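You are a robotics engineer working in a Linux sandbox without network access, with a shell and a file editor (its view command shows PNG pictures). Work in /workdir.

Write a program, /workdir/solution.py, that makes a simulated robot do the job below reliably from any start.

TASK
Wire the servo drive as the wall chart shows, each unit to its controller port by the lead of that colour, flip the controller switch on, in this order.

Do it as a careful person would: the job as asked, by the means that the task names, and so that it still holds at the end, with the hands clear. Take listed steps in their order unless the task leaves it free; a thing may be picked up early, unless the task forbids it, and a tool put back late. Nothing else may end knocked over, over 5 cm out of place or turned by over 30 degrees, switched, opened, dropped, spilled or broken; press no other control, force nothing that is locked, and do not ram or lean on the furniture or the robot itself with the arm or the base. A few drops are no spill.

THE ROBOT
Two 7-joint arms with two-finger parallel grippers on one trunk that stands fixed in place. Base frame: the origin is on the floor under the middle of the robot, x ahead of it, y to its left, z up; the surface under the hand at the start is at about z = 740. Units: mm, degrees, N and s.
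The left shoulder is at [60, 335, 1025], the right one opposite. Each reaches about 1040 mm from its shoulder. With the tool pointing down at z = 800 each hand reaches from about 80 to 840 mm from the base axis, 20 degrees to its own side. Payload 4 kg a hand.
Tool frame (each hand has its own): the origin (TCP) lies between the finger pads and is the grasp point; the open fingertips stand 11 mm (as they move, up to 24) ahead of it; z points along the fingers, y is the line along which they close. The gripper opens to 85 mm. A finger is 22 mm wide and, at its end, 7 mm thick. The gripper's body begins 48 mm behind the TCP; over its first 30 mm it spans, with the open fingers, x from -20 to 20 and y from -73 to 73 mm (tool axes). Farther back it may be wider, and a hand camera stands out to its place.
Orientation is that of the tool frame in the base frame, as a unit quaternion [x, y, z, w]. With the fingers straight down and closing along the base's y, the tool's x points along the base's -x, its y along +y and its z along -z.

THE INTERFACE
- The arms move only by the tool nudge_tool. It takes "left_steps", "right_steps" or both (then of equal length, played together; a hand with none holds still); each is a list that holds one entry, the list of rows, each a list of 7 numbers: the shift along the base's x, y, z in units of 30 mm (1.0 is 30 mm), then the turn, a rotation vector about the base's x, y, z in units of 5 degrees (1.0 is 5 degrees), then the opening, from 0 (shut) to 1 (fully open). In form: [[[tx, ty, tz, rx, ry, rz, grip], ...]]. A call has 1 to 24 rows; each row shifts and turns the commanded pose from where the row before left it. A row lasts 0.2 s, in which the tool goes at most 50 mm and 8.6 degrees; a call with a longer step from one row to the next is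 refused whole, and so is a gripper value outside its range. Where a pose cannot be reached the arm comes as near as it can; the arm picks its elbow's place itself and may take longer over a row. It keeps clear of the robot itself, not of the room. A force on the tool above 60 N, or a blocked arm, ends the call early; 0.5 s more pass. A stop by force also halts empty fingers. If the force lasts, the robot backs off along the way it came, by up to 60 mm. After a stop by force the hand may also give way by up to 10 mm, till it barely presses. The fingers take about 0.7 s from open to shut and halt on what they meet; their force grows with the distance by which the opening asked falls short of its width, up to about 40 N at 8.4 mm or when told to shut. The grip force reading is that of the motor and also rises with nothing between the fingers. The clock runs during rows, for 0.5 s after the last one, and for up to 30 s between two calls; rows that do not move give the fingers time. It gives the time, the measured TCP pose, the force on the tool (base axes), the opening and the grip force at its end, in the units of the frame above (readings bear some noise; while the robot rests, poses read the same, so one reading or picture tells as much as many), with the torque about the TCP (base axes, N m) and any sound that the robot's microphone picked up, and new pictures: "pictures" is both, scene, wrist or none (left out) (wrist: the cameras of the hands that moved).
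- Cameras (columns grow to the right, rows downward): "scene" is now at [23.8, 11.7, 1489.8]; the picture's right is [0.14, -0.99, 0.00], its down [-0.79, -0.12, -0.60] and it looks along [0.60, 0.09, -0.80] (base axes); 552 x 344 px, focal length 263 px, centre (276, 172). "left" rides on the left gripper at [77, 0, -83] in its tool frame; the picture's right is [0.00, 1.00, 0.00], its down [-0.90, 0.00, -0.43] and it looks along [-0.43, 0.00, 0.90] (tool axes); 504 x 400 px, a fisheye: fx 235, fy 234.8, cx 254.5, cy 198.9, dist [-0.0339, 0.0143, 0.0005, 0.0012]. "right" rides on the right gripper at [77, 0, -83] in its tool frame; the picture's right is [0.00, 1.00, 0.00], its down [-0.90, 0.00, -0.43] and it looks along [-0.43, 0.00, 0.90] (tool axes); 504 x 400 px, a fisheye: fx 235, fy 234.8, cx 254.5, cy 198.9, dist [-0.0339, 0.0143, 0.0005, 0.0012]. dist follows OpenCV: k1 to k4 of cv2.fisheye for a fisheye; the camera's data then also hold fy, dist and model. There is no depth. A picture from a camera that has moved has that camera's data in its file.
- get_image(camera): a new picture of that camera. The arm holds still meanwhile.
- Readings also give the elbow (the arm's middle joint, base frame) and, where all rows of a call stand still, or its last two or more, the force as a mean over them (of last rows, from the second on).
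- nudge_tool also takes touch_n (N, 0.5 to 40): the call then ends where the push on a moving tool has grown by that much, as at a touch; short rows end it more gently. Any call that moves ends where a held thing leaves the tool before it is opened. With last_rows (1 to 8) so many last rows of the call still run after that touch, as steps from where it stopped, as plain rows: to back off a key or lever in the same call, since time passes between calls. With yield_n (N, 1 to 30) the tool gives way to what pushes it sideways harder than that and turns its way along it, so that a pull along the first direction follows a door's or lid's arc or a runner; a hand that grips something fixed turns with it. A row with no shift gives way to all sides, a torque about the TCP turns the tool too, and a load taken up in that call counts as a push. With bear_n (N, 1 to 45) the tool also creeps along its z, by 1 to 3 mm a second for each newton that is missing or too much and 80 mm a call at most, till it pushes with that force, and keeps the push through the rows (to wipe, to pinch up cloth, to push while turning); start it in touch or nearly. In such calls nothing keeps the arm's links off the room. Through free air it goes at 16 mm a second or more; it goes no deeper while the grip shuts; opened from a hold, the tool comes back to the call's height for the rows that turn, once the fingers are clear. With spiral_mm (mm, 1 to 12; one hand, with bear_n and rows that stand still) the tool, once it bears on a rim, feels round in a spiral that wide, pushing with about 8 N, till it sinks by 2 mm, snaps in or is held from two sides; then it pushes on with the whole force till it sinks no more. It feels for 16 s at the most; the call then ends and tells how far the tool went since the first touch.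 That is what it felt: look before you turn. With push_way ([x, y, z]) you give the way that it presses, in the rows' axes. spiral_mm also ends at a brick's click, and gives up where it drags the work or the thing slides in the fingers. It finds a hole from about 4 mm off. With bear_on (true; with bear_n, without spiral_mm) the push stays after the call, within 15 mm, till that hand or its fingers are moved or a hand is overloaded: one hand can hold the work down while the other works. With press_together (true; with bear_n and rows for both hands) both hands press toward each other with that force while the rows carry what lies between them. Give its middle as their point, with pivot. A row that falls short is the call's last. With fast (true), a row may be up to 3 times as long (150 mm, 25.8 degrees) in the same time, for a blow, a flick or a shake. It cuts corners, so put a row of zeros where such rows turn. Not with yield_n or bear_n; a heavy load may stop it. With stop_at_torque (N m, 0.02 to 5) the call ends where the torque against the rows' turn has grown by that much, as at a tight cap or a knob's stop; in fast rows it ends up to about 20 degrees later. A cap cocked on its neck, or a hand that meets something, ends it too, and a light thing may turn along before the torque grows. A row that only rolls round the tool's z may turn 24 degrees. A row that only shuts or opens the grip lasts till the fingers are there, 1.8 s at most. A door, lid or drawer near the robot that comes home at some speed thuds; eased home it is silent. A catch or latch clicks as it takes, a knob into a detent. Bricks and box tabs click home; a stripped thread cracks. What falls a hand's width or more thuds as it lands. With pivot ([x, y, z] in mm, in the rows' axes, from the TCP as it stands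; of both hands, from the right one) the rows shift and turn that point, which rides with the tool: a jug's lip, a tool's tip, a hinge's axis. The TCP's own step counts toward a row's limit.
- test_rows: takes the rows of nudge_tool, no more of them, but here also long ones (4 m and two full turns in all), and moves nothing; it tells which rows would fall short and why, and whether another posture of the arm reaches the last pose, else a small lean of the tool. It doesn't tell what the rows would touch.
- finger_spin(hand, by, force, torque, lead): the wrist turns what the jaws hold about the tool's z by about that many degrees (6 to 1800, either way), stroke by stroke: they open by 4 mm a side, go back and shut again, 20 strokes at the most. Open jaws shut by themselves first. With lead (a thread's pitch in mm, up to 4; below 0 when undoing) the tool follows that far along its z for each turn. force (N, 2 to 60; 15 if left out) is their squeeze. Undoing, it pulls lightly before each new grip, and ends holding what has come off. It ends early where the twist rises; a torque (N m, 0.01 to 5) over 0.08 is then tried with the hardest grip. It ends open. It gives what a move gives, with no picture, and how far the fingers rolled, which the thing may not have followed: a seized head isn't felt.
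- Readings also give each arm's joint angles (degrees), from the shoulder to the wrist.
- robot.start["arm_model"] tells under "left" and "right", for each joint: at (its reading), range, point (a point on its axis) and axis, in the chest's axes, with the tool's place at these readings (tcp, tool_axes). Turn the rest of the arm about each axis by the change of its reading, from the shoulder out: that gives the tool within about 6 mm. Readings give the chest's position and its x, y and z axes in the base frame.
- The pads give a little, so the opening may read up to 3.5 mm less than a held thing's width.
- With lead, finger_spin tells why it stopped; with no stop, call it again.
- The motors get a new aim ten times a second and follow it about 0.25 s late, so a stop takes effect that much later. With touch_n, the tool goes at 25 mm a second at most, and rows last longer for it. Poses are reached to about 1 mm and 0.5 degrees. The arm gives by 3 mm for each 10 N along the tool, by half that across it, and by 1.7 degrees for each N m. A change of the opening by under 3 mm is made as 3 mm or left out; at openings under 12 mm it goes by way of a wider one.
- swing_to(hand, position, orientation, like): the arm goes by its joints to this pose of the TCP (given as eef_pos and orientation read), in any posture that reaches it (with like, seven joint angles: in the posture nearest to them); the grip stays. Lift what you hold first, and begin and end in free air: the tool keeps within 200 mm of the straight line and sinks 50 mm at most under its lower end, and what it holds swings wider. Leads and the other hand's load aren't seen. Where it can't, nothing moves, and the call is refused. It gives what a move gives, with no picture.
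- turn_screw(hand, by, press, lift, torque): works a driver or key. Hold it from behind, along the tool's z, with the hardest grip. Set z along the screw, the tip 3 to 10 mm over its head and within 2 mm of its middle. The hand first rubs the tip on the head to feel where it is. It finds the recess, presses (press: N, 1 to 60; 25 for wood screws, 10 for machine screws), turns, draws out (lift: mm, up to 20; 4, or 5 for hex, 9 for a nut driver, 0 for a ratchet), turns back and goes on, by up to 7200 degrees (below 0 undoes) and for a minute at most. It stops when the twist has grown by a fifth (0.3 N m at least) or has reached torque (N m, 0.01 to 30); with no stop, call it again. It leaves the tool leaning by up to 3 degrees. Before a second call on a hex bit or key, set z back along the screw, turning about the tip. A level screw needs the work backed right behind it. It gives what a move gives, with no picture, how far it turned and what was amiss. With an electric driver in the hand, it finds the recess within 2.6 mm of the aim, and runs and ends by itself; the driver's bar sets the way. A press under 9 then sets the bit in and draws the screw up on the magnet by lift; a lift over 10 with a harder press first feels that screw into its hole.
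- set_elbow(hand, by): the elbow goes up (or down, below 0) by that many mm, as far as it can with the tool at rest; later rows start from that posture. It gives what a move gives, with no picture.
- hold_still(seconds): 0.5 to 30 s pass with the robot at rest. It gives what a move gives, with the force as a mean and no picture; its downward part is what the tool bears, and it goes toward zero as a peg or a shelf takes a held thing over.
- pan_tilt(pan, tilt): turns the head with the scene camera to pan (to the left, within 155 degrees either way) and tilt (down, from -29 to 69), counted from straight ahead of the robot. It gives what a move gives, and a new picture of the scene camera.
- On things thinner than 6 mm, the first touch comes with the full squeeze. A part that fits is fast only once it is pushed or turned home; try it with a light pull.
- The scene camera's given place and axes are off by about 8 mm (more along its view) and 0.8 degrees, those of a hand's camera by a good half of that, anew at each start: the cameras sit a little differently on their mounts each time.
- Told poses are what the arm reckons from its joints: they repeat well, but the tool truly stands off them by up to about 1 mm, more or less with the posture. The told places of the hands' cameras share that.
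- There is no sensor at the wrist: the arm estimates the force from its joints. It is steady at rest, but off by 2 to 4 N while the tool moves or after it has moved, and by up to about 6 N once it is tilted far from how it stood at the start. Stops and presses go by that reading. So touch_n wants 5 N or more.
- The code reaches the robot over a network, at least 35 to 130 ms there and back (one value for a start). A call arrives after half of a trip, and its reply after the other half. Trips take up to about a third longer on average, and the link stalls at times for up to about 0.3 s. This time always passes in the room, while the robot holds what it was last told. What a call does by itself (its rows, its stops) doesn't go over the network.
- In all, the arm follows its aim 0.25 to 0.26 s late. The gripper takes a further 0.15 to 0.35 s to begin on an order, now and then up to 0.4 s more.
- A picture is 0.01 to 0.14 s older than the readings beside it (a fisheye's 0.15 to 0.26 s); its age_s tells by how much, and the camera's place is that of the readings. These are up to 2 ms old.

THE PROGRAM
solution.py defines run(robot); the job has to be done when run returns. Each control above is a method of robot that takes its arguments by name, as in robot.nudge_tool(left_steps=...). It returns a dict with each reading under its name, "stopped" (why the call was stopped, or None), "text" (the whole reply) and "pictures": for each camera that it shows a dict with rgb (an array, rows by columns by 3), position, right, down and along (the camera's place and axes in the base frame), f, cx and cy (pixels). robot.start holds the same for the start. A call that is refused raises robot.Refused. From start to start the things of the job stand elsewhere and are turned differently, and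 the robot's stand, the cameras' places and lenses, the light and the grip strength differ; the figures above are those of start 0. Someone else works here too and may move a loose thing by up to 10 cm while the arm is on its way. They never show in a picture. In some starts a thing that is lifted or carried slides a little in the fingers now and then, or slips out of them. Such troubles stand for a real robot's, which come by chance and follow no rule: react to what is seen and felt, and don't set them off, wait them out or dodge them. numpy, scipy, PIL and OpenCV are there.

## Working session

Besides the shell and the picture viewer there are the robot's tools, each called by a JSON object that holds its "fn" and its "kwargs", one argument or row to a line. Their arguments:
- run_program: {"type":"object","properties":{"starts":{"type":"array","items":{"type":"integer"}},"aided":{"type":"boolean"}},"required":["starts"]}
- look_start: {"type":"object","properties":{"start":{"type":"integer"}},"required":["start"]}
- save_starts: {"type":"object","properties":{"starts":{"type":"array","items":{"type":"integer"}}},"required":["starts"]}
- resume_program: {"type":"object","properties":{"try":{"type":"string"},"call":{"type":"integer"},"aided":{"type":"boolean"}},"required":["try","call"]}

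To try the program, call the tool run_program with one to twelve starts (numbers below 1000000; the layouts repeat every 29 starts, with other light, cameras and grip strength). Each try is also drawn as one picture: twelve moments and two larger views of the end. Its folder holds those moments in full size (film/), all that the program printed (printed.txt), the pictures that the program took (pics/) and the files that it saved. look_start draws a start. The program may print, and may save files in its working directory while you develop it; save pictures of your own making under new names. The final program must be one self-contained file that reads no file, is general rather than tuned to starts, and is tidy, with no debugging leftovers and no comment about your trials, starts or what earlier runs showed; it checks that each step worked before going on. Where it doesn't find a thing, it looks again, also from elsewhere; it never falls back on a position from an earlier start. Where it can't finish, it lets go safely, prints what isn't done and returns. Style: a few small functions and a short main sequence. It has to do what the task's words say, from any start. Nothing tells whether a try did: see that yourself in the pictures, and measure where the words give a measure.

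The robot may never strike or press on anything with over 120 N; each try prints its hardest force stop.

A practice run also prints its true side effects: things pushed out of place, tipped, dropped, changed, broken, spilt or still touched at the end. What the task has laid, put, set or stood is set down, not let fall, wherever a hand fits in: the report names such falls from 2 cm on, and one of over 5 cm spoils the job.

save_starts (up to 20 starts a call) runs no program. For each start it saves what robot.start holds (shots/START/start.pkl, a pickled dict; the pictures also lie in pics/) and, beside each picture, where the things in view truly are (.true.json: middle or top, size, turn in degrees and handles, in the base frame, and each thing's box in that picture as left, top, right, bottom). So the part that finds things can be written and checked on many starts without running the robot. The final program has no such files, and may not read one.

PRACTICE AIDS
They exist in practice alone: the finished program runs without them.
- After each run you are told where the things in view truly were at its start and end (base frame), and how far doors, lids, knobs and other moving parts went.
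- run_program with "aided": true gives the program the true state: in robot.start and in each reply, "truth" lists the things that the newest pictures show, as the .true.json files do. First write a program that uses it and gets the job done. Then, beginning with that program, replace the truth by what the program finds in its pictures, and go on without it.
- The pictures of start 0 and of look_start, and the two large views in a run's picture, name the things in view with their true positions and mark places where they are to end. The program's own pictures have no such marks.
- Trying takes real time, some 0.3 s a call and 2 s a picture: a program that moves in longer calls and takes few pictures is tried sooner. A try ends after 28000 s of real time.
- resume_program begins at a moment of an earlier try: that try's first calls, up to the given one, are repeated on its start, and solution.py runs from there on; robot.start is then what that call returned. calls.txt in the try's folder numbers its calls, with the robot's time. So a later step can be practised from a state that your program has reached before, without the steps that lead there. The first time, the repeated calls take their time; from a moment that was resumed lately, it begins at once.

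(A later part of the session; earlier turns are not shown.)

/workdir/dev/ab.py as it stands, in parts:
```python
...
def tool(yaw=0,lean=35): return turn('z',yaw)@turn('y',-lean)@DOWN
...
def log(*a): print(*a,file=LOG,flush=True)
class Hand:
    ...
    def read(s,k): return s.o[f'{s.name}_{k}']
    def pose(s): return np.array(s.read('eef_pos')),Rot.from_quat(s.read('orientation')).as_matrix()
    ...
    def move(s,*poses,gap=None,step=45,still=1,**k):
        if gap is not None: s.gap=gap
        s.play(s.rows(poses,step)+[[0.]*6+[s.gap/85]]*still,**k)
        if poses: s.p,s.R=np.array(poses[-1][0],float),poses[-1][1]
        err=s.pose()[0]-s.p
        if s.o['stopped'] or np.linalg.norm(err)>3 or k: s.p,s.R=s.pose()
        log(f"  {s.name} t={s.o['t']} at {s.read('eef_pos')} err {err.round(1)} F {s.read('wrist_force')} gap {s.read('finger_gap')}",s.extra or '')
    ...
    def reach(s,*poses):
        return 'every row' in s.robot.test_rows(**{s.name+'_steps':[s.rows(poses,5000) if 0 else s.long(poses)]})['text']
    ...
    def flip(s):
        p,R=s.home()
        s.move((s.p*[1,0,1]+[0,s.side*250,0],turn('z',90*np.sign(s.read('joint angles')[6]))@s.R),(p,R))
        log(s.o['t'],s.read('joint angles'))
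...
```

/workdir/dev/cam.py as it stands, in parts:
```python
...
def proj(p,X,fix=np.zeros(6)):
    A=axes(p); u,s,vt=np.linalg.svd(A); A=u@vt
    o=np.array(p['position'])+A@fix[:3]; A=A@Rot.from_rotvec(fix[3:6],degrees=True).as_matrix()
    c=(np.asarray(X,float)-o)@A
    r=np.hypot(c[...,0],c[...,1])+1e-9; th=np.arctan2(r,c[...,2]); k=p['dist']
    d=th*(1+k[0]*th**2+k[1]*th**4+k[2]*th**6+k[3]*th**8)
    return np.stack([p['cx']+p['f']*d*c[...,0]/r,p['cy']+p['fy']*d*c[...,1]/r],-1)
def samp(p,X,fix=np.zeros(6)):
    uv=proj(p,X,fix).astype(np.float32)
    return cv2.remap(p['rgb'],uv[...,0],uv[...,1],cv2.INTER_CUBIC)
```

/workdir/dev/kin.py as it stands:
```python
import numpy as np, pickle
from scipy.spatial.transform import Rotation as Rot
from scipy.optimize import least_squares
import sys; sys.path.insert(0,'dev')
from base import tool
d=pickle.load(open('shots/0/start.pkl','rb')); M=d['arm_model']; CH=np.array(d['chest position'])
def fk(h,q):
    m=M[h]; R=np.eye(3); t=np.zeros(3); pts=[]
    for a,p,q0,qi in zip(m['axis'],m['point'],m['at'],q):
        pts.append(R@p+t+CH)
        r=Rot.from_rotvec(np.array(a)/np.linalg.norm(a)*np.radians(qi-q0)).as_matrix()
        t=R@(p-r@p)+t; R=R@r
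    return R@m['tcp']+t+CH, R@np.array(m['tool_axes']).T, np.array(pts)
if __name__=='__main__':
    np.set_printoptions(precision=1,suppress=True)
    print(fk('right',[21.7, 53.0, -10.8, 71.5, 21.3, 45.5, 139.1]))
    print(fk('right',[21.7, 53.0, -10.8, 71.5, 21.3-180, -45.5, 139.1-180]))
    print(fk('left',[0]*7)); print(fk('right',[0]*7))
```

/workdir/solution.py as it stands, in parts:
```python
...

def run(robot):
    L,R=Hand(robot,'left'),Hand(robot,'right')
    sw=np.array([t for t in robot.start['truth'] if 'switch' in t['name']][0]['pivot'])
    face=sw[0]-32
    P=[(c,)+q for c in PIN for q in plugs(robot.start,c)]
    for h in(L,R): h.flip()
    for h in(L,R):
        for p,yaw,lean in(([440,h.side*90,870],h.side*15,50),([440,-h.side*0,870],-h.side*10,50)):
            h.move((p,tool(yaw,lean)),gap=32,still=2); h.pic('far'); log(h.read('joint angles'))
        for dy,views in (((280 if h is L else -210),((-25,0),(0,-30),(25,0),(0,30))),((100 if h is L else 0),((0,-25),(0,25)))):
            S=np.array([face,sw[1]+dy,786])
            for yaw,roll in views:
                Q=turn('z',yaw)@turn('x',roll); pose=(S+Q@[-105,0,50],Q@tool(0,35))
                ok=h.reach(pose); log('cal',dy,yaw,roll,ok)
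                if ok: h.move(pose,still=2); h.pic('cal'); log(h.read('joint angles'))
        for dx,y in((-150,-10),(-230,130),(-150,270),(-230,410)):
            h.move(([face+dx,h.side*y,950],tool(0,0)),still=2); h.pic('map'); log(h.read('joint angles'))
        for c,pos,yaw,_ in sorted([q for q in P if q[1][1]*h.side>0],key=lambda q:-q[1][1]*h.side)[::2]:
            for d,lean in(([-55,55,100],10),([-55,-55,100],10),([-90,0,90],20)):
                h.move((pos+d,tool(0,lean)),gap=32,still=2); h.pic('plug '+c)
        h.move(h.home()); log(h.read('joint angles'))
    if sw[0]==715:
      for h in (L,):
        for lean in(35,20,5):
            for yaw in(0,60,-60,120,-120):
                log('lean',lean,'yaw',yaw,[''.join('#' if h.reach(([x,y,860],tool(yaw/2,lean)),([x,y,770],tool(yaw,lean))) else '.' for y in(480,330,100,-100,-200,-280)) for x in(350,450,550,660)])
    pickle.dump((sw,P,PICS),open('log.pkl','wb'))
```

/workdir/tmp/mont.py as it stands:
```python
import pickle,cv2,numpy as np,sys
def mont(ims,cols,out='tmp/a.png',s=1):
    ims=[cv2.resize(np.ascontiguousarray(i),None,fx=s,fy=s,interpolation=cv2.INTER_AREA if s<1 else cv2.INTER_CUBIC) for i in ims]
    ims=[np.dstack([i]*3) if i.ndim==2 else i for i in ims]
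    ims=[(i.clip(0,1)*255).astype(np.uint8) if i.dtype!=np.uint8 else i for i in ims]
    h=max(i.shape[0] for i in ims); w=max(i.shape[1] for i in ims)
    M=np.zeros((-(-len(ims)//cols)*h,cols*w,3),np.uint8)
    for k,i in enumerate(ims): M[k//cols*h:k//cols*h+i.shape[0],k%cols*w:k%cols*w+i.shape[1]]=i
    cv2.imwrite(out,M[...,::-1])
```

View /workdir/tmp/a.png

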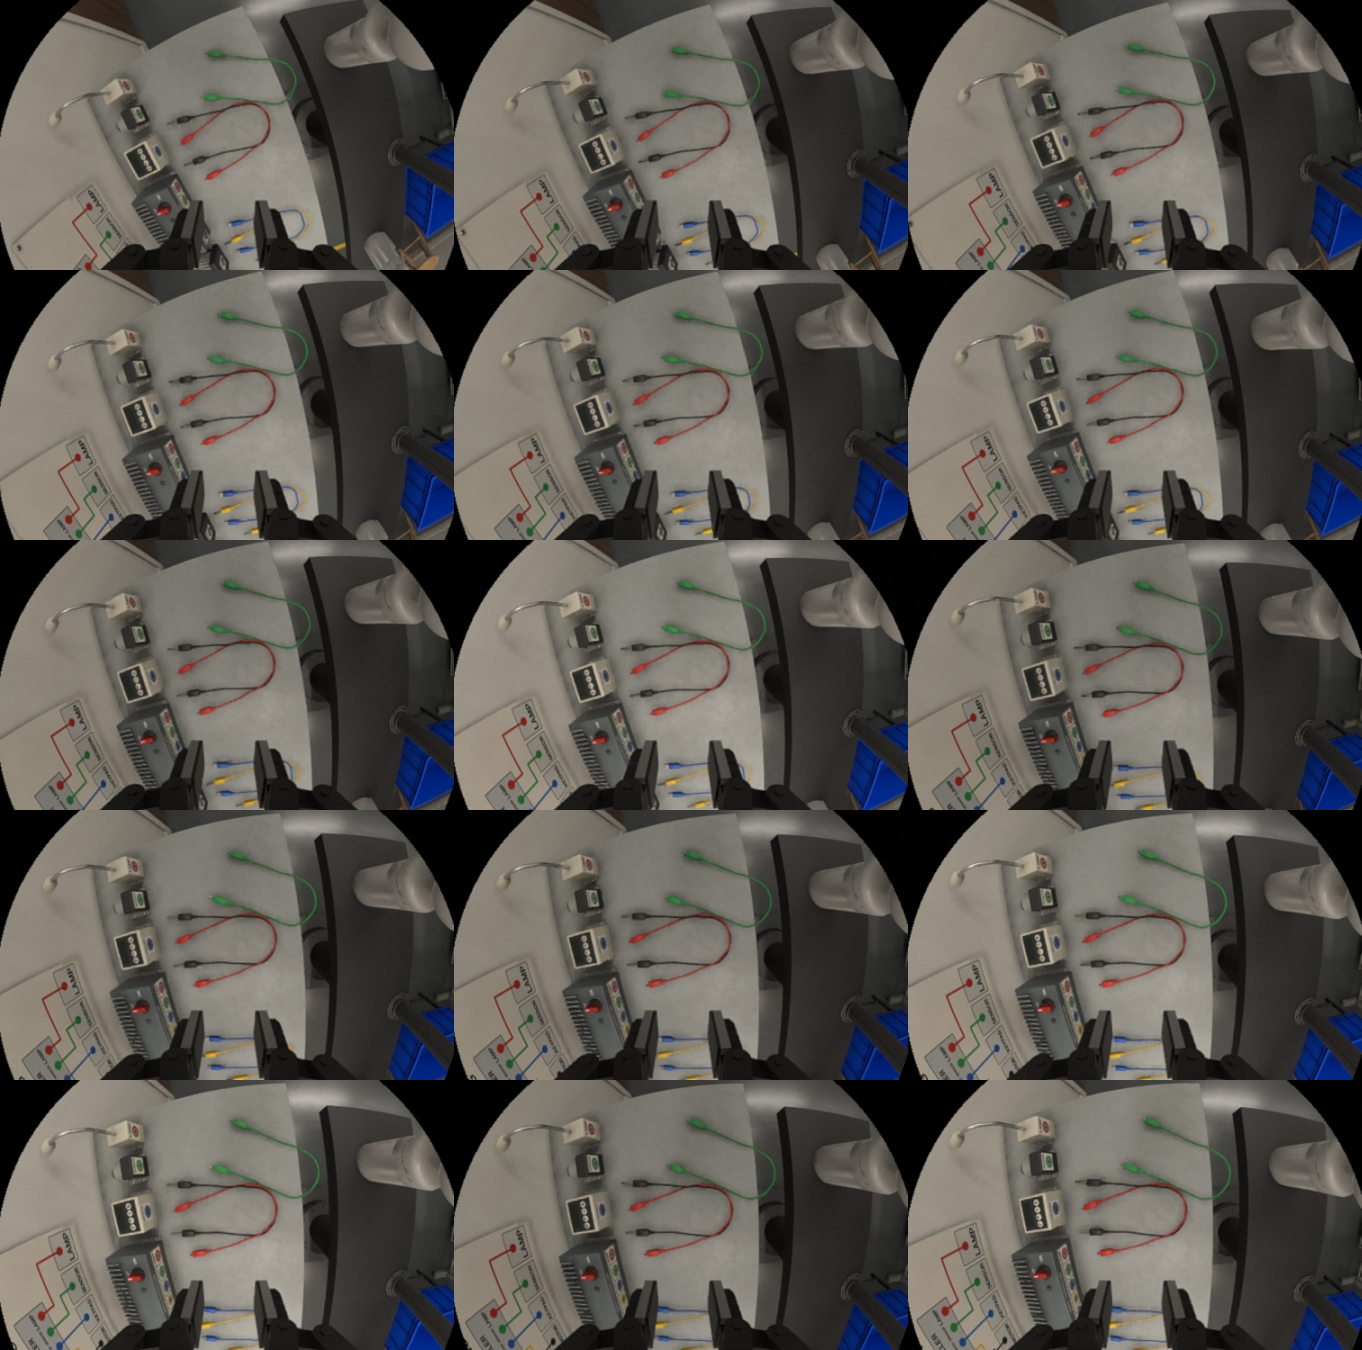

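```bash
cd /workdir; head -4 runs/010_start52/log.txt | cut -c1-400; python3 - <<'E'
import sys; sys.path.insert(0,'dev')
from kin import *
np.set_printoptions(precision=2,suppress=True,linewidth=200)
for h in('left','right'):
    print(np.array(M[h]['axis']), M[h]['at'])
    print(fk(h,[10.6, 14.8, 31.3, 109.2, -14.3, 49.4, 27.6])[:2])
for s in (23,13,25,18):
    d=pickle.load(open(f'shots/{s}/start.pkl','rb')); print(d['left_joint angles'],d['right_joint angles'],d['left_eef_pos'],d['right_eef_pos'])
E
```

```text
  left t=6.4 at [468.9, 421.3, 960.4] err [-1.1  1.3  0.4] F [0.7, -0.5, -1.6] gap 85.2 
6.4 [10.6, 14.8, 31.3, 109.2, -14.3, 49.4, 27.6]
  right t=10.2 at [448.4, -209.3, 1128.7] err [-21.6 210.7 168.7] F [-0.4, -0.4, 1.7] gap 85.2 
10.2 [-22.8, 52.0, -113.9, 75.6, 54.6, 117.4, 175.5]
[[ 0.    0.   -1.  ]
 [-0.03  1.    0.  ]
 [ 0.34  0.01  0.94]
 [ 0.59  0.77 -0.22]
 [ 0.78 -0.62 -0.1 ]
 [ 0.63  0.78  0.  ]
 [ 0.    0.   -1.  ]] [-1.86, 19.78, -41.11, 80.6, 12.94, 84.39, 141.17]
(array([469.24, 421.15, 960.22]), array([[ 0.98,  0.  ,  0.17],
       [ 0.  , -1.  ,  0.  ],
       [ 0.17, -0.  , -0.98]]))
[[ 0.    0.    1.  ]
 [-0.52  0.85  0.  ]
 [-0.1  -0.06 -0.99]
 [-0.57  0.82  0.01]
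 [-0.81 -0.56 -0.17]
 [-0.57  0.82  0.  ]
 [ 0.   -0.    1.  ]] [31.37, 6.55, -3.55, 73.67, 0.37, 99.79, 145.16]
(array([ 469.22, -421.55,  960.25]), array([[ 0.98, -0.  ,  0.17],
       [-0.  , -1.  , -0.  ],
       [ 0.17,  0.  , -0.98]]))
[4.1, 3.0, -9.2, 77.6, 0.5, 99.4, 166.7] [35.0, 8.0, -1.3, 80.1, 0.2, 91.9, 143.7] [381.7, 256.5, 1186.8] [360.0, -109.3, 1142.6]
[7.9, 15.7, -24.8, 74.4, 6.5, 91.3, 148.3] [-25.0, 12.9, -55.6, 81.2, 10.6, 91.3, 150.4] [434.4, 150.0, 1128.9] [407.5, -213.5, 1135.4]
[15.2, 19.5, -22.0, 68.7, 7.2, 93.0, 144.4] [-49.1, 30.3, -87.1, 80.9, 30.4, 96.3, 146.2] [446.0, 110.9, 1130.3] [442.8, -314.9, 1119.8]
[-0.9, 1.8, -13.2, 87.3, 0.4, 90.9, 167.8] [14.7, 21.5, -24.7, 75.0, 8.9, 85.4, 141.5] [377.1, 262.8, 1140.8] [449.5, -96.3, 1083.5]
```

```bash
cd /workdir; python3 - <<'E'
base=open('dev/ab.py').read().replace("90*np.sign(s.read('joint angles')[6])","90*s.side").replace('lean=35','lean=15')
open('dev/ab.py','w').write(base)
open('solution.py','w').write(base+'''
def run(robot):
    L,R=Hand(robot,'left'),Hand(robot,'right')
    Z=np.diag([-1.,-1,1])
    L.flip()
    R.move(([500,-330,1020],tool(0,50)@Z))
    R.o=robot.swing_to(hand='right',position=[420,-400,1020],orientation=list(Rot.from_matrix(tool()@Z).as_quat()),like=[-40,25,-40,105,-150,-45,-20]); R.p,R.R=R.pose()
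    for h,F in((L,np.eye(3)),(R,Z)):
        rng=np.random.default_rng(0); bad=0
        for i in range(50):
            x,y,yaw=rng.uniform(380,640),rng.uniform(-120,500),rng.uniform(-100,100)
            S=np.array([rng.choice([560,610,660]),h.side*np.clip(y+rng.uniform(-200,200),-160,455),806.])
            up=(np.array([x,h.side*y,870]),tool(yaw*h.side)@F); G=(up[0]-[0,0,100],up[1])
            look=(up[0],tool()@F); pre=(S+[-40,0,70],tool()@F)
            if not h.reach(look): log('BAD look',round(x),round(y),h.read('joint angles')); continue
            h.move(look)
            if not h.reach(up,G,up,pre,(S,tool()@F)): log('BAD',h.name,round(x),round(y),round(yaw),S.round(),h.reach(up,G),h.read('joint angles')); continue
            h.move(up); j=h.read('joint angles'); h.move(pre); log('J',h.name,j,h.read('joint angles'))
        h.move(([470,h.side*450,1000],tool()@F))
''')
E
```

```text
(no output)
```

{"fn": "run_program", "kwargs": {
  "starts": [14],
  "aided": true
}}

```text
start 14: the program ran to its end; ended at 696 s after 506 calls; force stops 0; side effects: none; picture: runs/011_start14/film.png
truly, at the start (base frame, mm): black lead middle [444.0, -213.0, 744.0]; black plug middle [568.0, -141.0, 748.0], turned -81.0 degrees; black plug middle [581.0, -251.0, 748.0], turned -85.0 degrees; yellow lead middle [452.0, 379.0, 743.0]; yellow plug middle [596.0, 372.0, 748.0], turned -115.0 degrees; yellow plug middle [549.0, 272.0, 748.0], turned -115.0 degrees; blue lead middle [425.0, 118.0, 743.0]; blue plug middle [548.0, 176.0, 747.0], turned -89.0 degrees; blue plug middle [550.0, 66.0, 747.0], turned -89.0 degrees; green lead middle [466.0, -328.0, 744.0]; green plug middle [600.0, -323.0, 747.0], turned -111.0 degrees; green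 plug middle [558.0, -425.0, 747.0], turned -111.0 degrees; red lead middle [504.0, -14.0, 743.0]; red plug middle [635.0, 13.0, 747.0], turned -103.0 degrees; red plug middle [611.0, -95.0, 747.0], turned -103.0 degrees; controller switch middle [715.0, -90.0, 848.0], turned to 0.0 degrees (shut 0.0, open 90.0)
truly, at the end (base frame, mm): black lead middle [444.0, -213.0, 744.0]; black plug middle [568.0, -141.0, 748.0], turned -81.0 degrees; black plug middle [581.0, -251.0, 748.0], turned -85.0 degrees; yellow lead middle [452.0, 379.0, 743.0]; yellow plug middle [596.0, 372.0, 748.0], turned -115.0 degrees; yellow plug middle [549.0, 272.0, 748.0], turned -115.0 degrees; blue lead middle [425.0, 118.0, 743.0]; blue plug middle [548.0, 176.0, 747.0], turned -89.0 degrees; blue plug middle [550.0, 66.0, 747.0], turned -89.0 degrees; green lead middle [466.0, -328.0, 744.0]; green plug middle [600.0, -323.0, 747.0], turned -111.0 degrees; green plug middle [558.0, -425.0, 747.0], turned -111.0 degrees; red lead middle [504.0, -14.0, 743.0]; red plug middle [635.0, 13.0, 747.0], turned -103.0 degrees; red plug middle [611.0, -95.0, 747.0], turned -103.0 degrees; controller switch middle [715.0, -90.0, 848.0], turned to 0.0 degrees (shut 0.0, open 90.0)
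truly, parts that move: controller switch turns from 0 (shut) to 90 (open) degrees: 0 at the start, 0 to 0 on the way, 0 at the end
```

```bash
cd /workdir; grep '^BAD' runs/011_start14/log.txt; grep -c 'out of reach' runs/011_start14/log.txt; python3 - <<'E'
import re,numpy as np
np.set_printoptions(precision=0,suppress=True,linewidth=200)
for h in('left','right'):
    J=np.array([[float(v) for v in re.findall(r'-?\d+\.\d+',l)] for l in open('runs/011_start14/log.txt') if l.startswith('J '+h)])
    print(h,len(J)); 
    for k in(0,7): print(np.percentile(J[:,k:k+7],[0,10,50,90,100],axis=0))
    E=np.array([[float(v) for v in re.search(r'err \[(.*?)\]',l).group(1).split()] for l in open('runs/011_start14/log.txt') if l.startswith('  '+h)])
    print(np.percentile(np.linalg.norm(E,axis=1),[50,90,100])*10)
E
```

```text
0
left 50
[[ -50.   11.  -38.    2.  -18.   17. -128.]
 [ -31.   20.  -29.   65.  -15.   23.  -80.]
 [  14.   38.    6.   93.   -3.   44.   -7.]
 [  56.   51.   39.  124.    6.   68.   90.]
 [  69.   77.   48.  138.   17.  110.  106.]]
[[-26.  24. -10.  34. -12.  27. -46.]
 [-17.  24.  -2.  64.  -8.  27. -40.]
 [ 16.  31.   9. 102.  -5.  34.  -6.]
 [ 48.  50.  17. 114.   1.  57.  18.]
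 [ 62.  63.  23. 114.   9.  73.  29.]]
[15. 22. 31.]
right 50
[[ -72.   18.  -88.    2. -149. -110. -145.]
 [ -50.   28.  -77.   64. -142.  -78. -122.]
 [ -18.   47.  -49.   92. -131.  -57.  -49.]
 [  22.   65.  -26.  123. -127.  -35.   53.]
 [  37.   78.  -18.  136. -123.  -24.   86.]]
[[ -57.   32.  -60.   34. -137.  -79.  -75.]
 [ -51.   35.  -56.   63. -134.  -67.  -65.]
 [ -19.   42.  -50.  101. -131.  -46.  -52.]
 [  27.   55.  -41.  113. -128.  -39.  -28.]
 [  36.   67.  -36.  113. -124.  -37.  -21.]]
[15. 25. 32.]
```

```bash
cd /workdir; cat > tmp/c1.py <<'E'
import sys,glob; sys.path.insert(0,'tmp'); sys.path.insert(0,'dev')
from mont import *; from cam import *
np.set_printoptions(precision=2,suppress=True,linewidth=200)
for f in sorted(glob.glob('runs/009*/log.pkl')):
    sw,P,L=pickle.load(open(f,'rb'))
    for h in('left','right'):
        out={}
        for l in L:
            if l[1]!=h or not l[0].startswith('plug'): continue
            p=l[2]; o=np.array(p['position'])
            x,y=np.meshgrid(np.arange(sw[0]-260,sw[0]-50,8.),o[1]+np.arange(-100,100,8.))
            w=np.median(samp(p,np.stack([x,y,0*x+740],-1)).reshape(-1,3),0)
            for c,pos,yaw,_ in P:
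                uv=proj(p,pos+[0,0,3])
                if 30<uv[1]<215 and 100<uv[0]<400:
                    u,v=uv.round().astype(int); out.setdefault(c,[]).append(np.median(p['rgb'][v-3:v+4,u-3:u+4].reshape(-1,3),0)/w)
        print(f[9:16],h,w,*[f'{c} {np.median(v,0)}' for c,v in out.items()])
E
python3 tmp/c1.py; python3 - <<'E'
import sys,glob; sys.path.insert(0,'/workdir/tmp'); sys.path.insert(0,'/workdir/dev')
from mont import *; from cam import *
ims=[]
for f in sorted(glob.glob('/workdir/runs/009*/log.pkl')):
    sw,P,L=pickle.load(open(f,'rb'))
    x,y=np.meshgrid(np.arange(sw[0]+20,sw[0]-450,-1.5),np.arange(650,-600,-1.5),indexing='ij'); X=np.stack([x,y,0*x+743],-1)
    best=np.full(x.shape,1e9); im=np.zeros(x.shape+(3,),np.uint8)
    for l in L:
        if l[0]!='map': continue
        uv=proj(l[2],X); d=np.linalg.norm(X-l[2]['position'],axis=-1)+1e4*((uv[...,1]>235)|(uv[...,1]<2)|(np.hypot(uv[...,0]-254,uv[...,1]-199)>248))
        m=d<best; best[m]=d[m]; im[m]=samp(l[2],X)[m]
    ims.append(im)
mont(ims,2,'/workdir/tmp/a.png')
E
```

```text
start29 left [124. 121. 119.] yellow [1.38 1.08 0.3 ] blue [0.44 0.72 1.29] black [0.3  0.3  0.29] red [1.36 0.43 0.38] green [0.4  0.93 0.54]
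start29 right [142. 145. 142.] red [1.14 0.5  0.47] green [0.44 0.66 0.51] black [0.45 0.44 0.44] blue [0.5  0.73 1.3 ]
start33 left [128. 123. 119.] yellow [1.47 1.16 0.34] blue [0.49 0.72 1.29] red [1.35 0.46 0.42] green [0.5  1.03 0.61]
start33 right [112. 113. 112.] green [0.38 0.92 0.51] blue [0.5  0.72 1.25]
start35 left [136. 143. 147.] yellow [1.32 1.05 0.34] red [1.15 0.41 0.36] blue [0.45 0.69 1.08] black [0.32 0.32 0.32] green [0.36 0.91 0.49]
start35 right [142. 153. 159.] green [0.41 0.96 0.54] black [0.35 0.35 0.35] red [1.4  0.49 0.45] blue [0.55 0.79 1.36]
start42 left [103.  99.  96.] yellow [1.37 1.1  0.32] red [1.34 0.44 0.4 ] blue [0.43 0.66 1.2 ] black [0.36 0.36 0.36]
start42 right [ 97. 100.  92.] green [0.37 0.92 0.51] black [0.34 0.33 0.33] red [1.57 0.48 0.44]
start52 left [136. 130. 123.] yellow [1.38 1.1  0.35] blue [0.43 0.66 1.16] red [1.21 0.43 0.39] black [0.34 0.33 0.34] green [0.49 0.98 0.59]
start52 right [133. 135. 130.] green [0.42 0.95 0.54] black [0.41 0.42 0.42] red [1.3  0.44 0.4 ]
start54 left [154. 155. 147.] blue [0.59 0.66 0.69] yellow [0.78 0.75 0.52]
start54 right [107. 102.  94.] green [0.46 1.01 0.58] red [1.29 0.41 0.36] black [0.34 0.33 0.34]
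```

View /workdir/tmp/a.png

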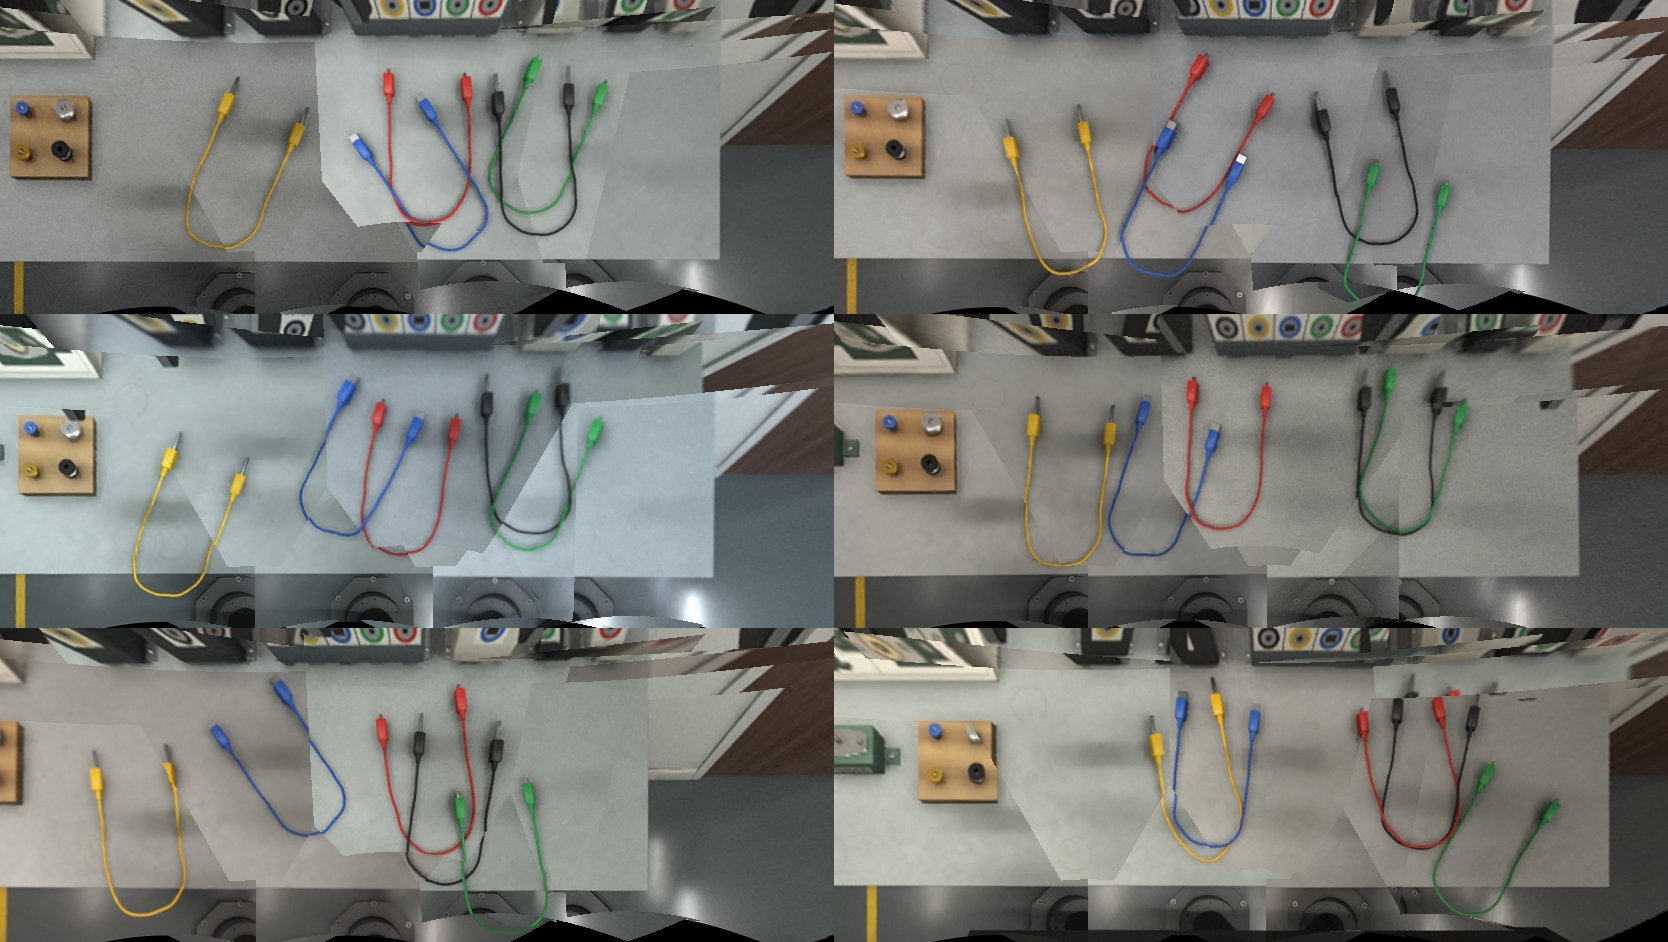

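```bash
mkdir -p /workdir/src; cd /workdir; cat > src/p1_view.py <<'E'
"""Wires each unit of the servo drive to its controller port and turns the controller on.

Millimetres and degrees in the base frame. The sockets stand in one row that faces the robot, and
the ring round each has the colour that the wall chart gives to its lead.
"""
from collections import namedtuple

import cv2
import numpy as np
from scipy import ndimage, sparse
from scipy.optimize import least_squares
from scipy.spatial import cKDTree
from scipy.spatial.transform import Rotation

TABLE = 740.0
SOCKET_HEIGHT = 46.0
RING_RADIUS = 14.0
BENCH_DEPTH = 335.0
PIN = {'green': 10.0, 'red': 10.0, 'blue': 13.0, 'black': 30.0, 'yellow': 30.0}
WIDTH = {'green': 15.0, 'red': 15.0, 'blue': 15.0, 'black': 16.0, 'yellow': 16.0}
COLOURS = list(PIN)
X, Y, Z = np.eye(3)


class Trouble(Exception):
    """A step did not work."""


def turn(axes, *angles):
    """Rotation about the named base axes, in the order given."""
    matrix = np.eye(3)
    for axis, angle in zip(axes, angles):
        matrix = Rotation.from_euler(axis, angle, degrees=True).as_matrix() @ matrix
    return matrix


def grid(xs, ys, zs):
    return np.stack(np.meshgrid(xs, ys, zs, indexing='ij'), -1).squeeze()


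def ramp(value, low, high):
    return np.clip((value - low) / (high - low), 0, 1)


def peaks(score, least, spacing):
    """Indices of the local maxima of an array, the highest first."""
    top = np.argwhere((score > least) & (score == ndimage.maximum_filter(score, spacing)))
    return sorted(map(tuple, top), key=lambda at: -score[at])


# ---------------------------------------------------------------- pictures

class View:
    """A picture of a hand's camera. `mount` is that camera's shift and turn from its told place."""

    FIRST_FINGER_ROW = 224

    def __init__(self, picture, mount):
        self.data, self.mount = picture, mount
        self.rgb = picture['rgb'].astype(np.float32)
        self.origin = np.array(picture['position'], float)
        self.axes = Rotation.from_matrix(np.transpose([picture[k] for k in ('right', 'down', 'along')])).as_matrix()
        rows, columns = np.indices(self.rgb.shape[:2])
        self.usable = (rows < self.FIRST_FINGER_ROW) & (np.hypot(columns - picture['cx'], rows - picture['cy']) < 245)
        self.shares = self.colour_shares()

    def pixels(self, points, mount=None):
        mount, data = self.mount if mount is None else mount, self.data
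        local = ((points - self.origin) @ self.axes - mount[:3]) @ Rotation.from_rotvec(np.radians(mount[3:])).as_matrix()
        radius = np.hypot(local[..., 0], local[..., 1]) + 1e-9
        angle = np.arctan2(radius, local[..., 2])
        scale = angle * np.polyval([*data['dist'][::-1], 1], angle ** 2) / radius
        return local[..., :2] * scale[..., None] * [data['f'], data['fy']] + [data['cx'], data['cy']]

    def sample(self, image, points):
        """The image's values where the points appear; NaN where they are out of sight."""
        at = self.pixels(points).reshape(-1, points.shape[-2], 2).astype(np.float32)
        image = np.where(self.usable.reshape(self.usable.shape + (1,) * (image.ndim - 2)), image, np.nan)
        planes = [cv2.remap(np.ascontiguousarray(plane, np.float32), at, None, cv2.INTER_LINEAR, borderValue=np.nan)
                  for plane in np.moveaxis(np.atleast_3d(image), -1, 0)]
        return np.stack(planes, -1).reshape(points.shape[:-1] + image.shape[2:])

    def colour_shares(self):
        """For each pixel, how far it has the colour of each lead, from 0 to 1."""
        rgb = cv2.GaussianBlur(self.rgb, (0, 0), 0.5)
        plain = rgb[self.usable]
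        plain = plain[plain.sum(1) > np.percentile(plain.sum(1), 50)]
        white = np.median(plain, 0)
        red, green, blue = np.moveaxis(rgb / white, -1, 0)
        light = np.maximum(np.maximum(red, green), blue)
        tints = {'green': (green - np.maximum(red, blue)) / 0.43,
                 'red': (red - green - 1.5 * abs(green - blue)) / 0.6,
                 'blue': (blue - np.maximum(red, green)) / 0.42,
                 'yellow': (green - blue - 0.5 * abs(red - 1.25 * green)) / 0.55}
        shares = {name: ramp(tint / np.maximum(light, 0.3), 0.2, 0.8) for name, tint in tints.items()}
        round_about = cv2.morphologyEx(np.minimum(light, 1.1), cv2.MORPH_CLOSE, np.ones((45, 45)))
        dark = ramp(light / np.maximum(round_about, 0.1), 0.8, 0.45) * ramp(round_about, 0.5, 0.65)
        shares['black'] = dark * (1 - ramp(sum(shares.values()), 0, 0.5))
        return np.dstack([shares[name] for name in COLOURS]).astype(np.float32)

E
cat > src/p2_sockets.py <<'E'

# ---------------------------------------------------------------- sockets

def rings_seen(view, face, step):
    """Centres and scores of the socket rings that a view shows on the upright plane x = face."""
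    span = np.arange(-18, 18.1, step)
    radius = np.hypot(*np.meshgrid(span, span))
    pattern = np.select([radius < 2.5, radius < 9, radius < RING_RADIUS], [0, 0.45, 0], 1).astype(np.float32)
    counted = ((radius < 2.5) | ((radius > 6.5) & (radius < 17.5))).astype(np.float32)
    plane = grid(face, view.origin[1] + np.arange(-420, 420, step), TABLE + SOCKET_HEIGHT + np.arange(-26, 26.1, step))
    image = view.sample(view.rgb.min(2), plane)
    score = cv2.matchTemplate(np.nan_to_num(image), pattern, cv2.TM_CCOEFF_NORMED, mask=counted)
    half = len(span) // 2
    hidden = ndimage.maximum_filter(np.isnan(image), len(span))[half:-half, half:-half]
    score[hidden | ~(score < 1)] = 0
    return [(plane[i + half, j + half], score[i, j]) for i, j in peaks(score, 0.7, len(span) // 2)]


def find_face(views):
    """The x of the plane on which the views show the rings best."""
    def fit(face):
        return sum((score - 0.7) * ramp(abs(centre[2] - TABLE - SOCKET_HEIGHT), 9, 0)
                   for view in views for centre, score in rings_seen(view, face, 2))
    return max(np.arange(500.0, 780, 6), key=fit)


def ring_sighting(view, centre):
    """Fits a circle to a ring's rim. Gives its colour, centre and pixel, or None if it is not round."""
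    angles = np.linspace(0, 2 * np.pi, 48, endpoint=False)
    spokes = np.stack([0 * angles, np.cos(angles), np.sin(angles)], -1)
    radii = np.arange(11, 17.6, 0.1)
    for _ in range(3):
        at = view.pixels(centre + spokes[:, None] * radii[:, None])
        profile = ndimage.map_coordinates(view.rgb.min(2), [at[..., 1], at[..., 0]])
        rim = radii[ndimage.gaussian_filter1d(profile, 4, order=1, mode='nearest').argmax(1)]
        fit = least_squares(lambda q: spokes[:, 1:] @ q[:2] + q[2] - rim, [0, 0, RING_RADIUS], loss='cauchy', f_scale=0.3)
        centre = centre + [0, *fit.x[:2]]
    shares = view.sample(view.shares, centre + spokes * 11.5).mean(0)
    shares[COLOURS.index('black')] = 0.2
    if np.std(fit.fun) < 0.6 and np.isfinite(shares).all():
        return COLOURS[shares.argmax()], centre, view.pixels(centre)


def sightings(views, face):
    found = [(view, ring_sighting(view, centre)) for view in views for centre, _ in rings_seen(view, face, 1)]
    return [(view, *ring) for view, ring in found if ring]


def pair_sockets(seen):
    """Per colour the two places with the most sightings, the right one first: an array 5 x 2 x 3."""
    sockets = []
    for name in COLOURS:
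        centres, pair = np.array([centre for _, colour, centre, _ in seen if colour == name]), []
        while len(centres) and len(pair) < 2:
            together = abs(centres[:, 1] - centres[:, 1:2]) < 25
            group = together[together.sum(1).argmax()]
            pair.append(np.median(centres[group], 0))
            centres = centres[~group]
        if len(pair) < 2:
            return None
        sockets.append(sorted(pair, key=lambda centre: centre[1]))
    return np.array(sockets)


def adjust(seen, sockets, mount):
    """Bundle adjustment: the sockets and the camera's mount that explain one hand's sightings best."""
    matched = []
    for view, colour, centre, pixel in seen:
        off = abs(sockets[COLOURS.index(colour), :, 1] - centre[1])
        if off.min() < 20:
            matched.append((view, COLOURS.index(colour), off.argmin(), pixel))

    def row(q):
        return np.stack(np.broadcast_arrays(q[6], q[8:].reshape(-1, 2), q[7]), -1)

    def misfit(q):
        places = row(q)
        return np.concatenate([(view.pixels(places[i, j], q[:6]) - pixel) / 0.3 for view, i, j, pixel in matched]
                              + [q[:3] / 3, q[3:6] / 0.4, (places - sockets).ravel() / 30])
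    start = np.r_[mount, sockets[..., 0].mean(), sockets[..., 2].mean(), sockets[..., 1].ravel()]
    best = least_squares(misfit, start, loss='soft_l1').x
    return row(best), best[:6]

E
cat > tmp/t1.py <<'E'
import sys,glob,pickle,time; 
exec(open('src/p1_view.py').read()+open('src/p2_sockets.py').read())
np.set_printoptions(precision=1,suppress=True,linewidth=200)
TRUE=np.array([[-230,20],[-311,-20],[-124,60],[140,260],[100,395]])
out={}
for f in sorted(glob.glob('runs/009*/log.pkl')):
    sw,P,L=pickle.load(open(f,'rb')); t=time.time()
    M={h:np.zeros(6) for h in('left','right')}
    V={h:[(l[0],View(l[2],M[h])) for l in L if l[1]==h and l[0] in('far','cal')] for h in M}
    far=[v for h in M for t_,v in V[h] if t_=='far']
    face=find_face(far); seen=sightings(far,face); S=pair_sockets(seen)
    print(f[9:16],face-sw[0]+32,len(seen),None if S is None else (S[...,1]-sw[1]-TRUE).ravel(),time.time()-t)
    for h in M:
        S1=S
        for k in range(2):
            seen=sightings([v for _,v in V[h]],S1[0,0,0]); S1,M[h][:]=adjust(seen,S1,M[h])
        print('  ',h,len(V[h]),len(seen),M[h],'x,z',S1[0,0,[0,2]]-[sw[0]-32,786],(S1[...,1]-sw[1]-TRUE).ravel(),round(time.time()-t))
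    out[f]=M
pickle.dump(out,open('tmp/mounts.pkl','wb'))
E
python3 tmp/t1.py
```

```text
start29 -9.0 32 [-6.6 -5.9 -8.5 -5.5 -9.  -6.3 -7.2 -2.4 -6.7 -2.2] 5.048381328582764
   left 7 24 [-0.8  1.9  6.8 -0.4  0.1  0.1] x,z [ 0.4 -0.1] [-2.4 -1.9 -8.5 -2.2 -3.3 -2.  -1.9 -2.2 -1.9 -2. ] 8
   right 5 18 [3.8 3.5 4.1 0.1 0.6 0.4] x,z [ 3.9 -1.1] [-2.2 -0.7 -3.6 -0.8 -2.7 -0.5  0.3  1.1 -0.1 -2.2] 10
start33 -9.0 32 [-5.   0.  -7.7  0.4 -6.4 -0.6 -1.7 -1.1  3.  -2.3] 5.116518020629883
   left 7 23 [-1.7 -0.6 -0.3 -0.2  0.1 -0.4] x,z [-1.4 -2.2] [ 2.3  1.3 -7.7  1.   0.8  1.   0.7  0.7  0.8 -0.2] 8
   right 5 16 [ 0.1 -0.5  7.5  0.1  0.5 -0.3] x,z [-3.8 -2.2] [-1.8 -2.1 -2.9 -2.  -3.  -2.2 -2.1 -2.3 -2.2 -2.3] 10
start35 -13.0 30 [  2.    0.7   0.7   1.9  -0.2   0.2  -2.6  -4.4  -1.8 -10.3] 4.646815538406372
   left 7 23 [ 4.5  4.9 -5.7 -0.3 -0.1 -0. ] x,z [-1.1 -2.1] [1.9 1.1 0.7 1.2 0.7 1.  0.9 0.6 0.8 0.7] 7
   right 5 16 [ 0.4  2.6  2.1 -0.5  0.  -0.5] x,z [-4.8  6.5] [  0.3   0.2  -0.6   0.2  -0.9   0.2   0.2   0.5   0.2 -10.3] 9
start42 -7.0 33 [2.6 1.7 1.7 2.3 0.2 1.3 0.8 2.8 1.  3.4] 4.606366395950317
   left 7 23 [-0.3 -0.7  5.8 -0.3 -0.5  0.3] x,z [-0.2 -1.1] [ 1.1  0.2  1.7  0.1 -0.8  0.1  0.1  0.3  0.1 -0. ] 7
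   right 5 19 [ 0.1  6.2  2.7 -0.1 -0.   0.5] x,z [ 0.4 -1.6] [ 0.8  0.2  0.2  0.2 -0.1  0.2 -0.1 -0.3  0.1  3.4] 9
start52 -3.0 30 [-2.7  0.1 -5.1 -0.6 -3.5 -1.2 -0.5 -0.8 -0.8 -0.8] 4.595770835876465
   left 9 25 [-2.9 -2.7  7.3 -0.3  0.5 -0.4] x,z [-0.4 -0.9] [-1.  -1.  -2.1 -1.1 -1.8 -1.  -0.9 -0.5 -1.  -0.9] 8
   right 5 13 [ 0.2 -0.3  3.7  0.1  0.1  0.2] x,z [-6.8  0.6] [-0.2 -0.8 -1.1 -0.7 -1.4 -0.6 -0.9 -0.8 -1.  -0.8] 9
start54 -5.0 31 [ 3.  -3.3  3.8 -2.6 -2.1 -6.7 -7.  -9.2 -6.9 -8.9] 4.512564420700073
   left 7 20 [ 7.2 -4.2  6.1  0.1  0.3 -0. ] x,z [-0.8 -0.6] [ 3.  -0.2  3.8 -0.1 -1.4 -0.1  0.1  0.1 -0.1 -0.2] 7
   right 5 19 [ 2.1  3.6 -3.8 -0.  -0.1 -0.1] x,z [-2.2  1.2] [ 0.7  0.8 -0.3  0.9 -0.3  0.8  0.9  1.1  0.8  1.1] 9
```

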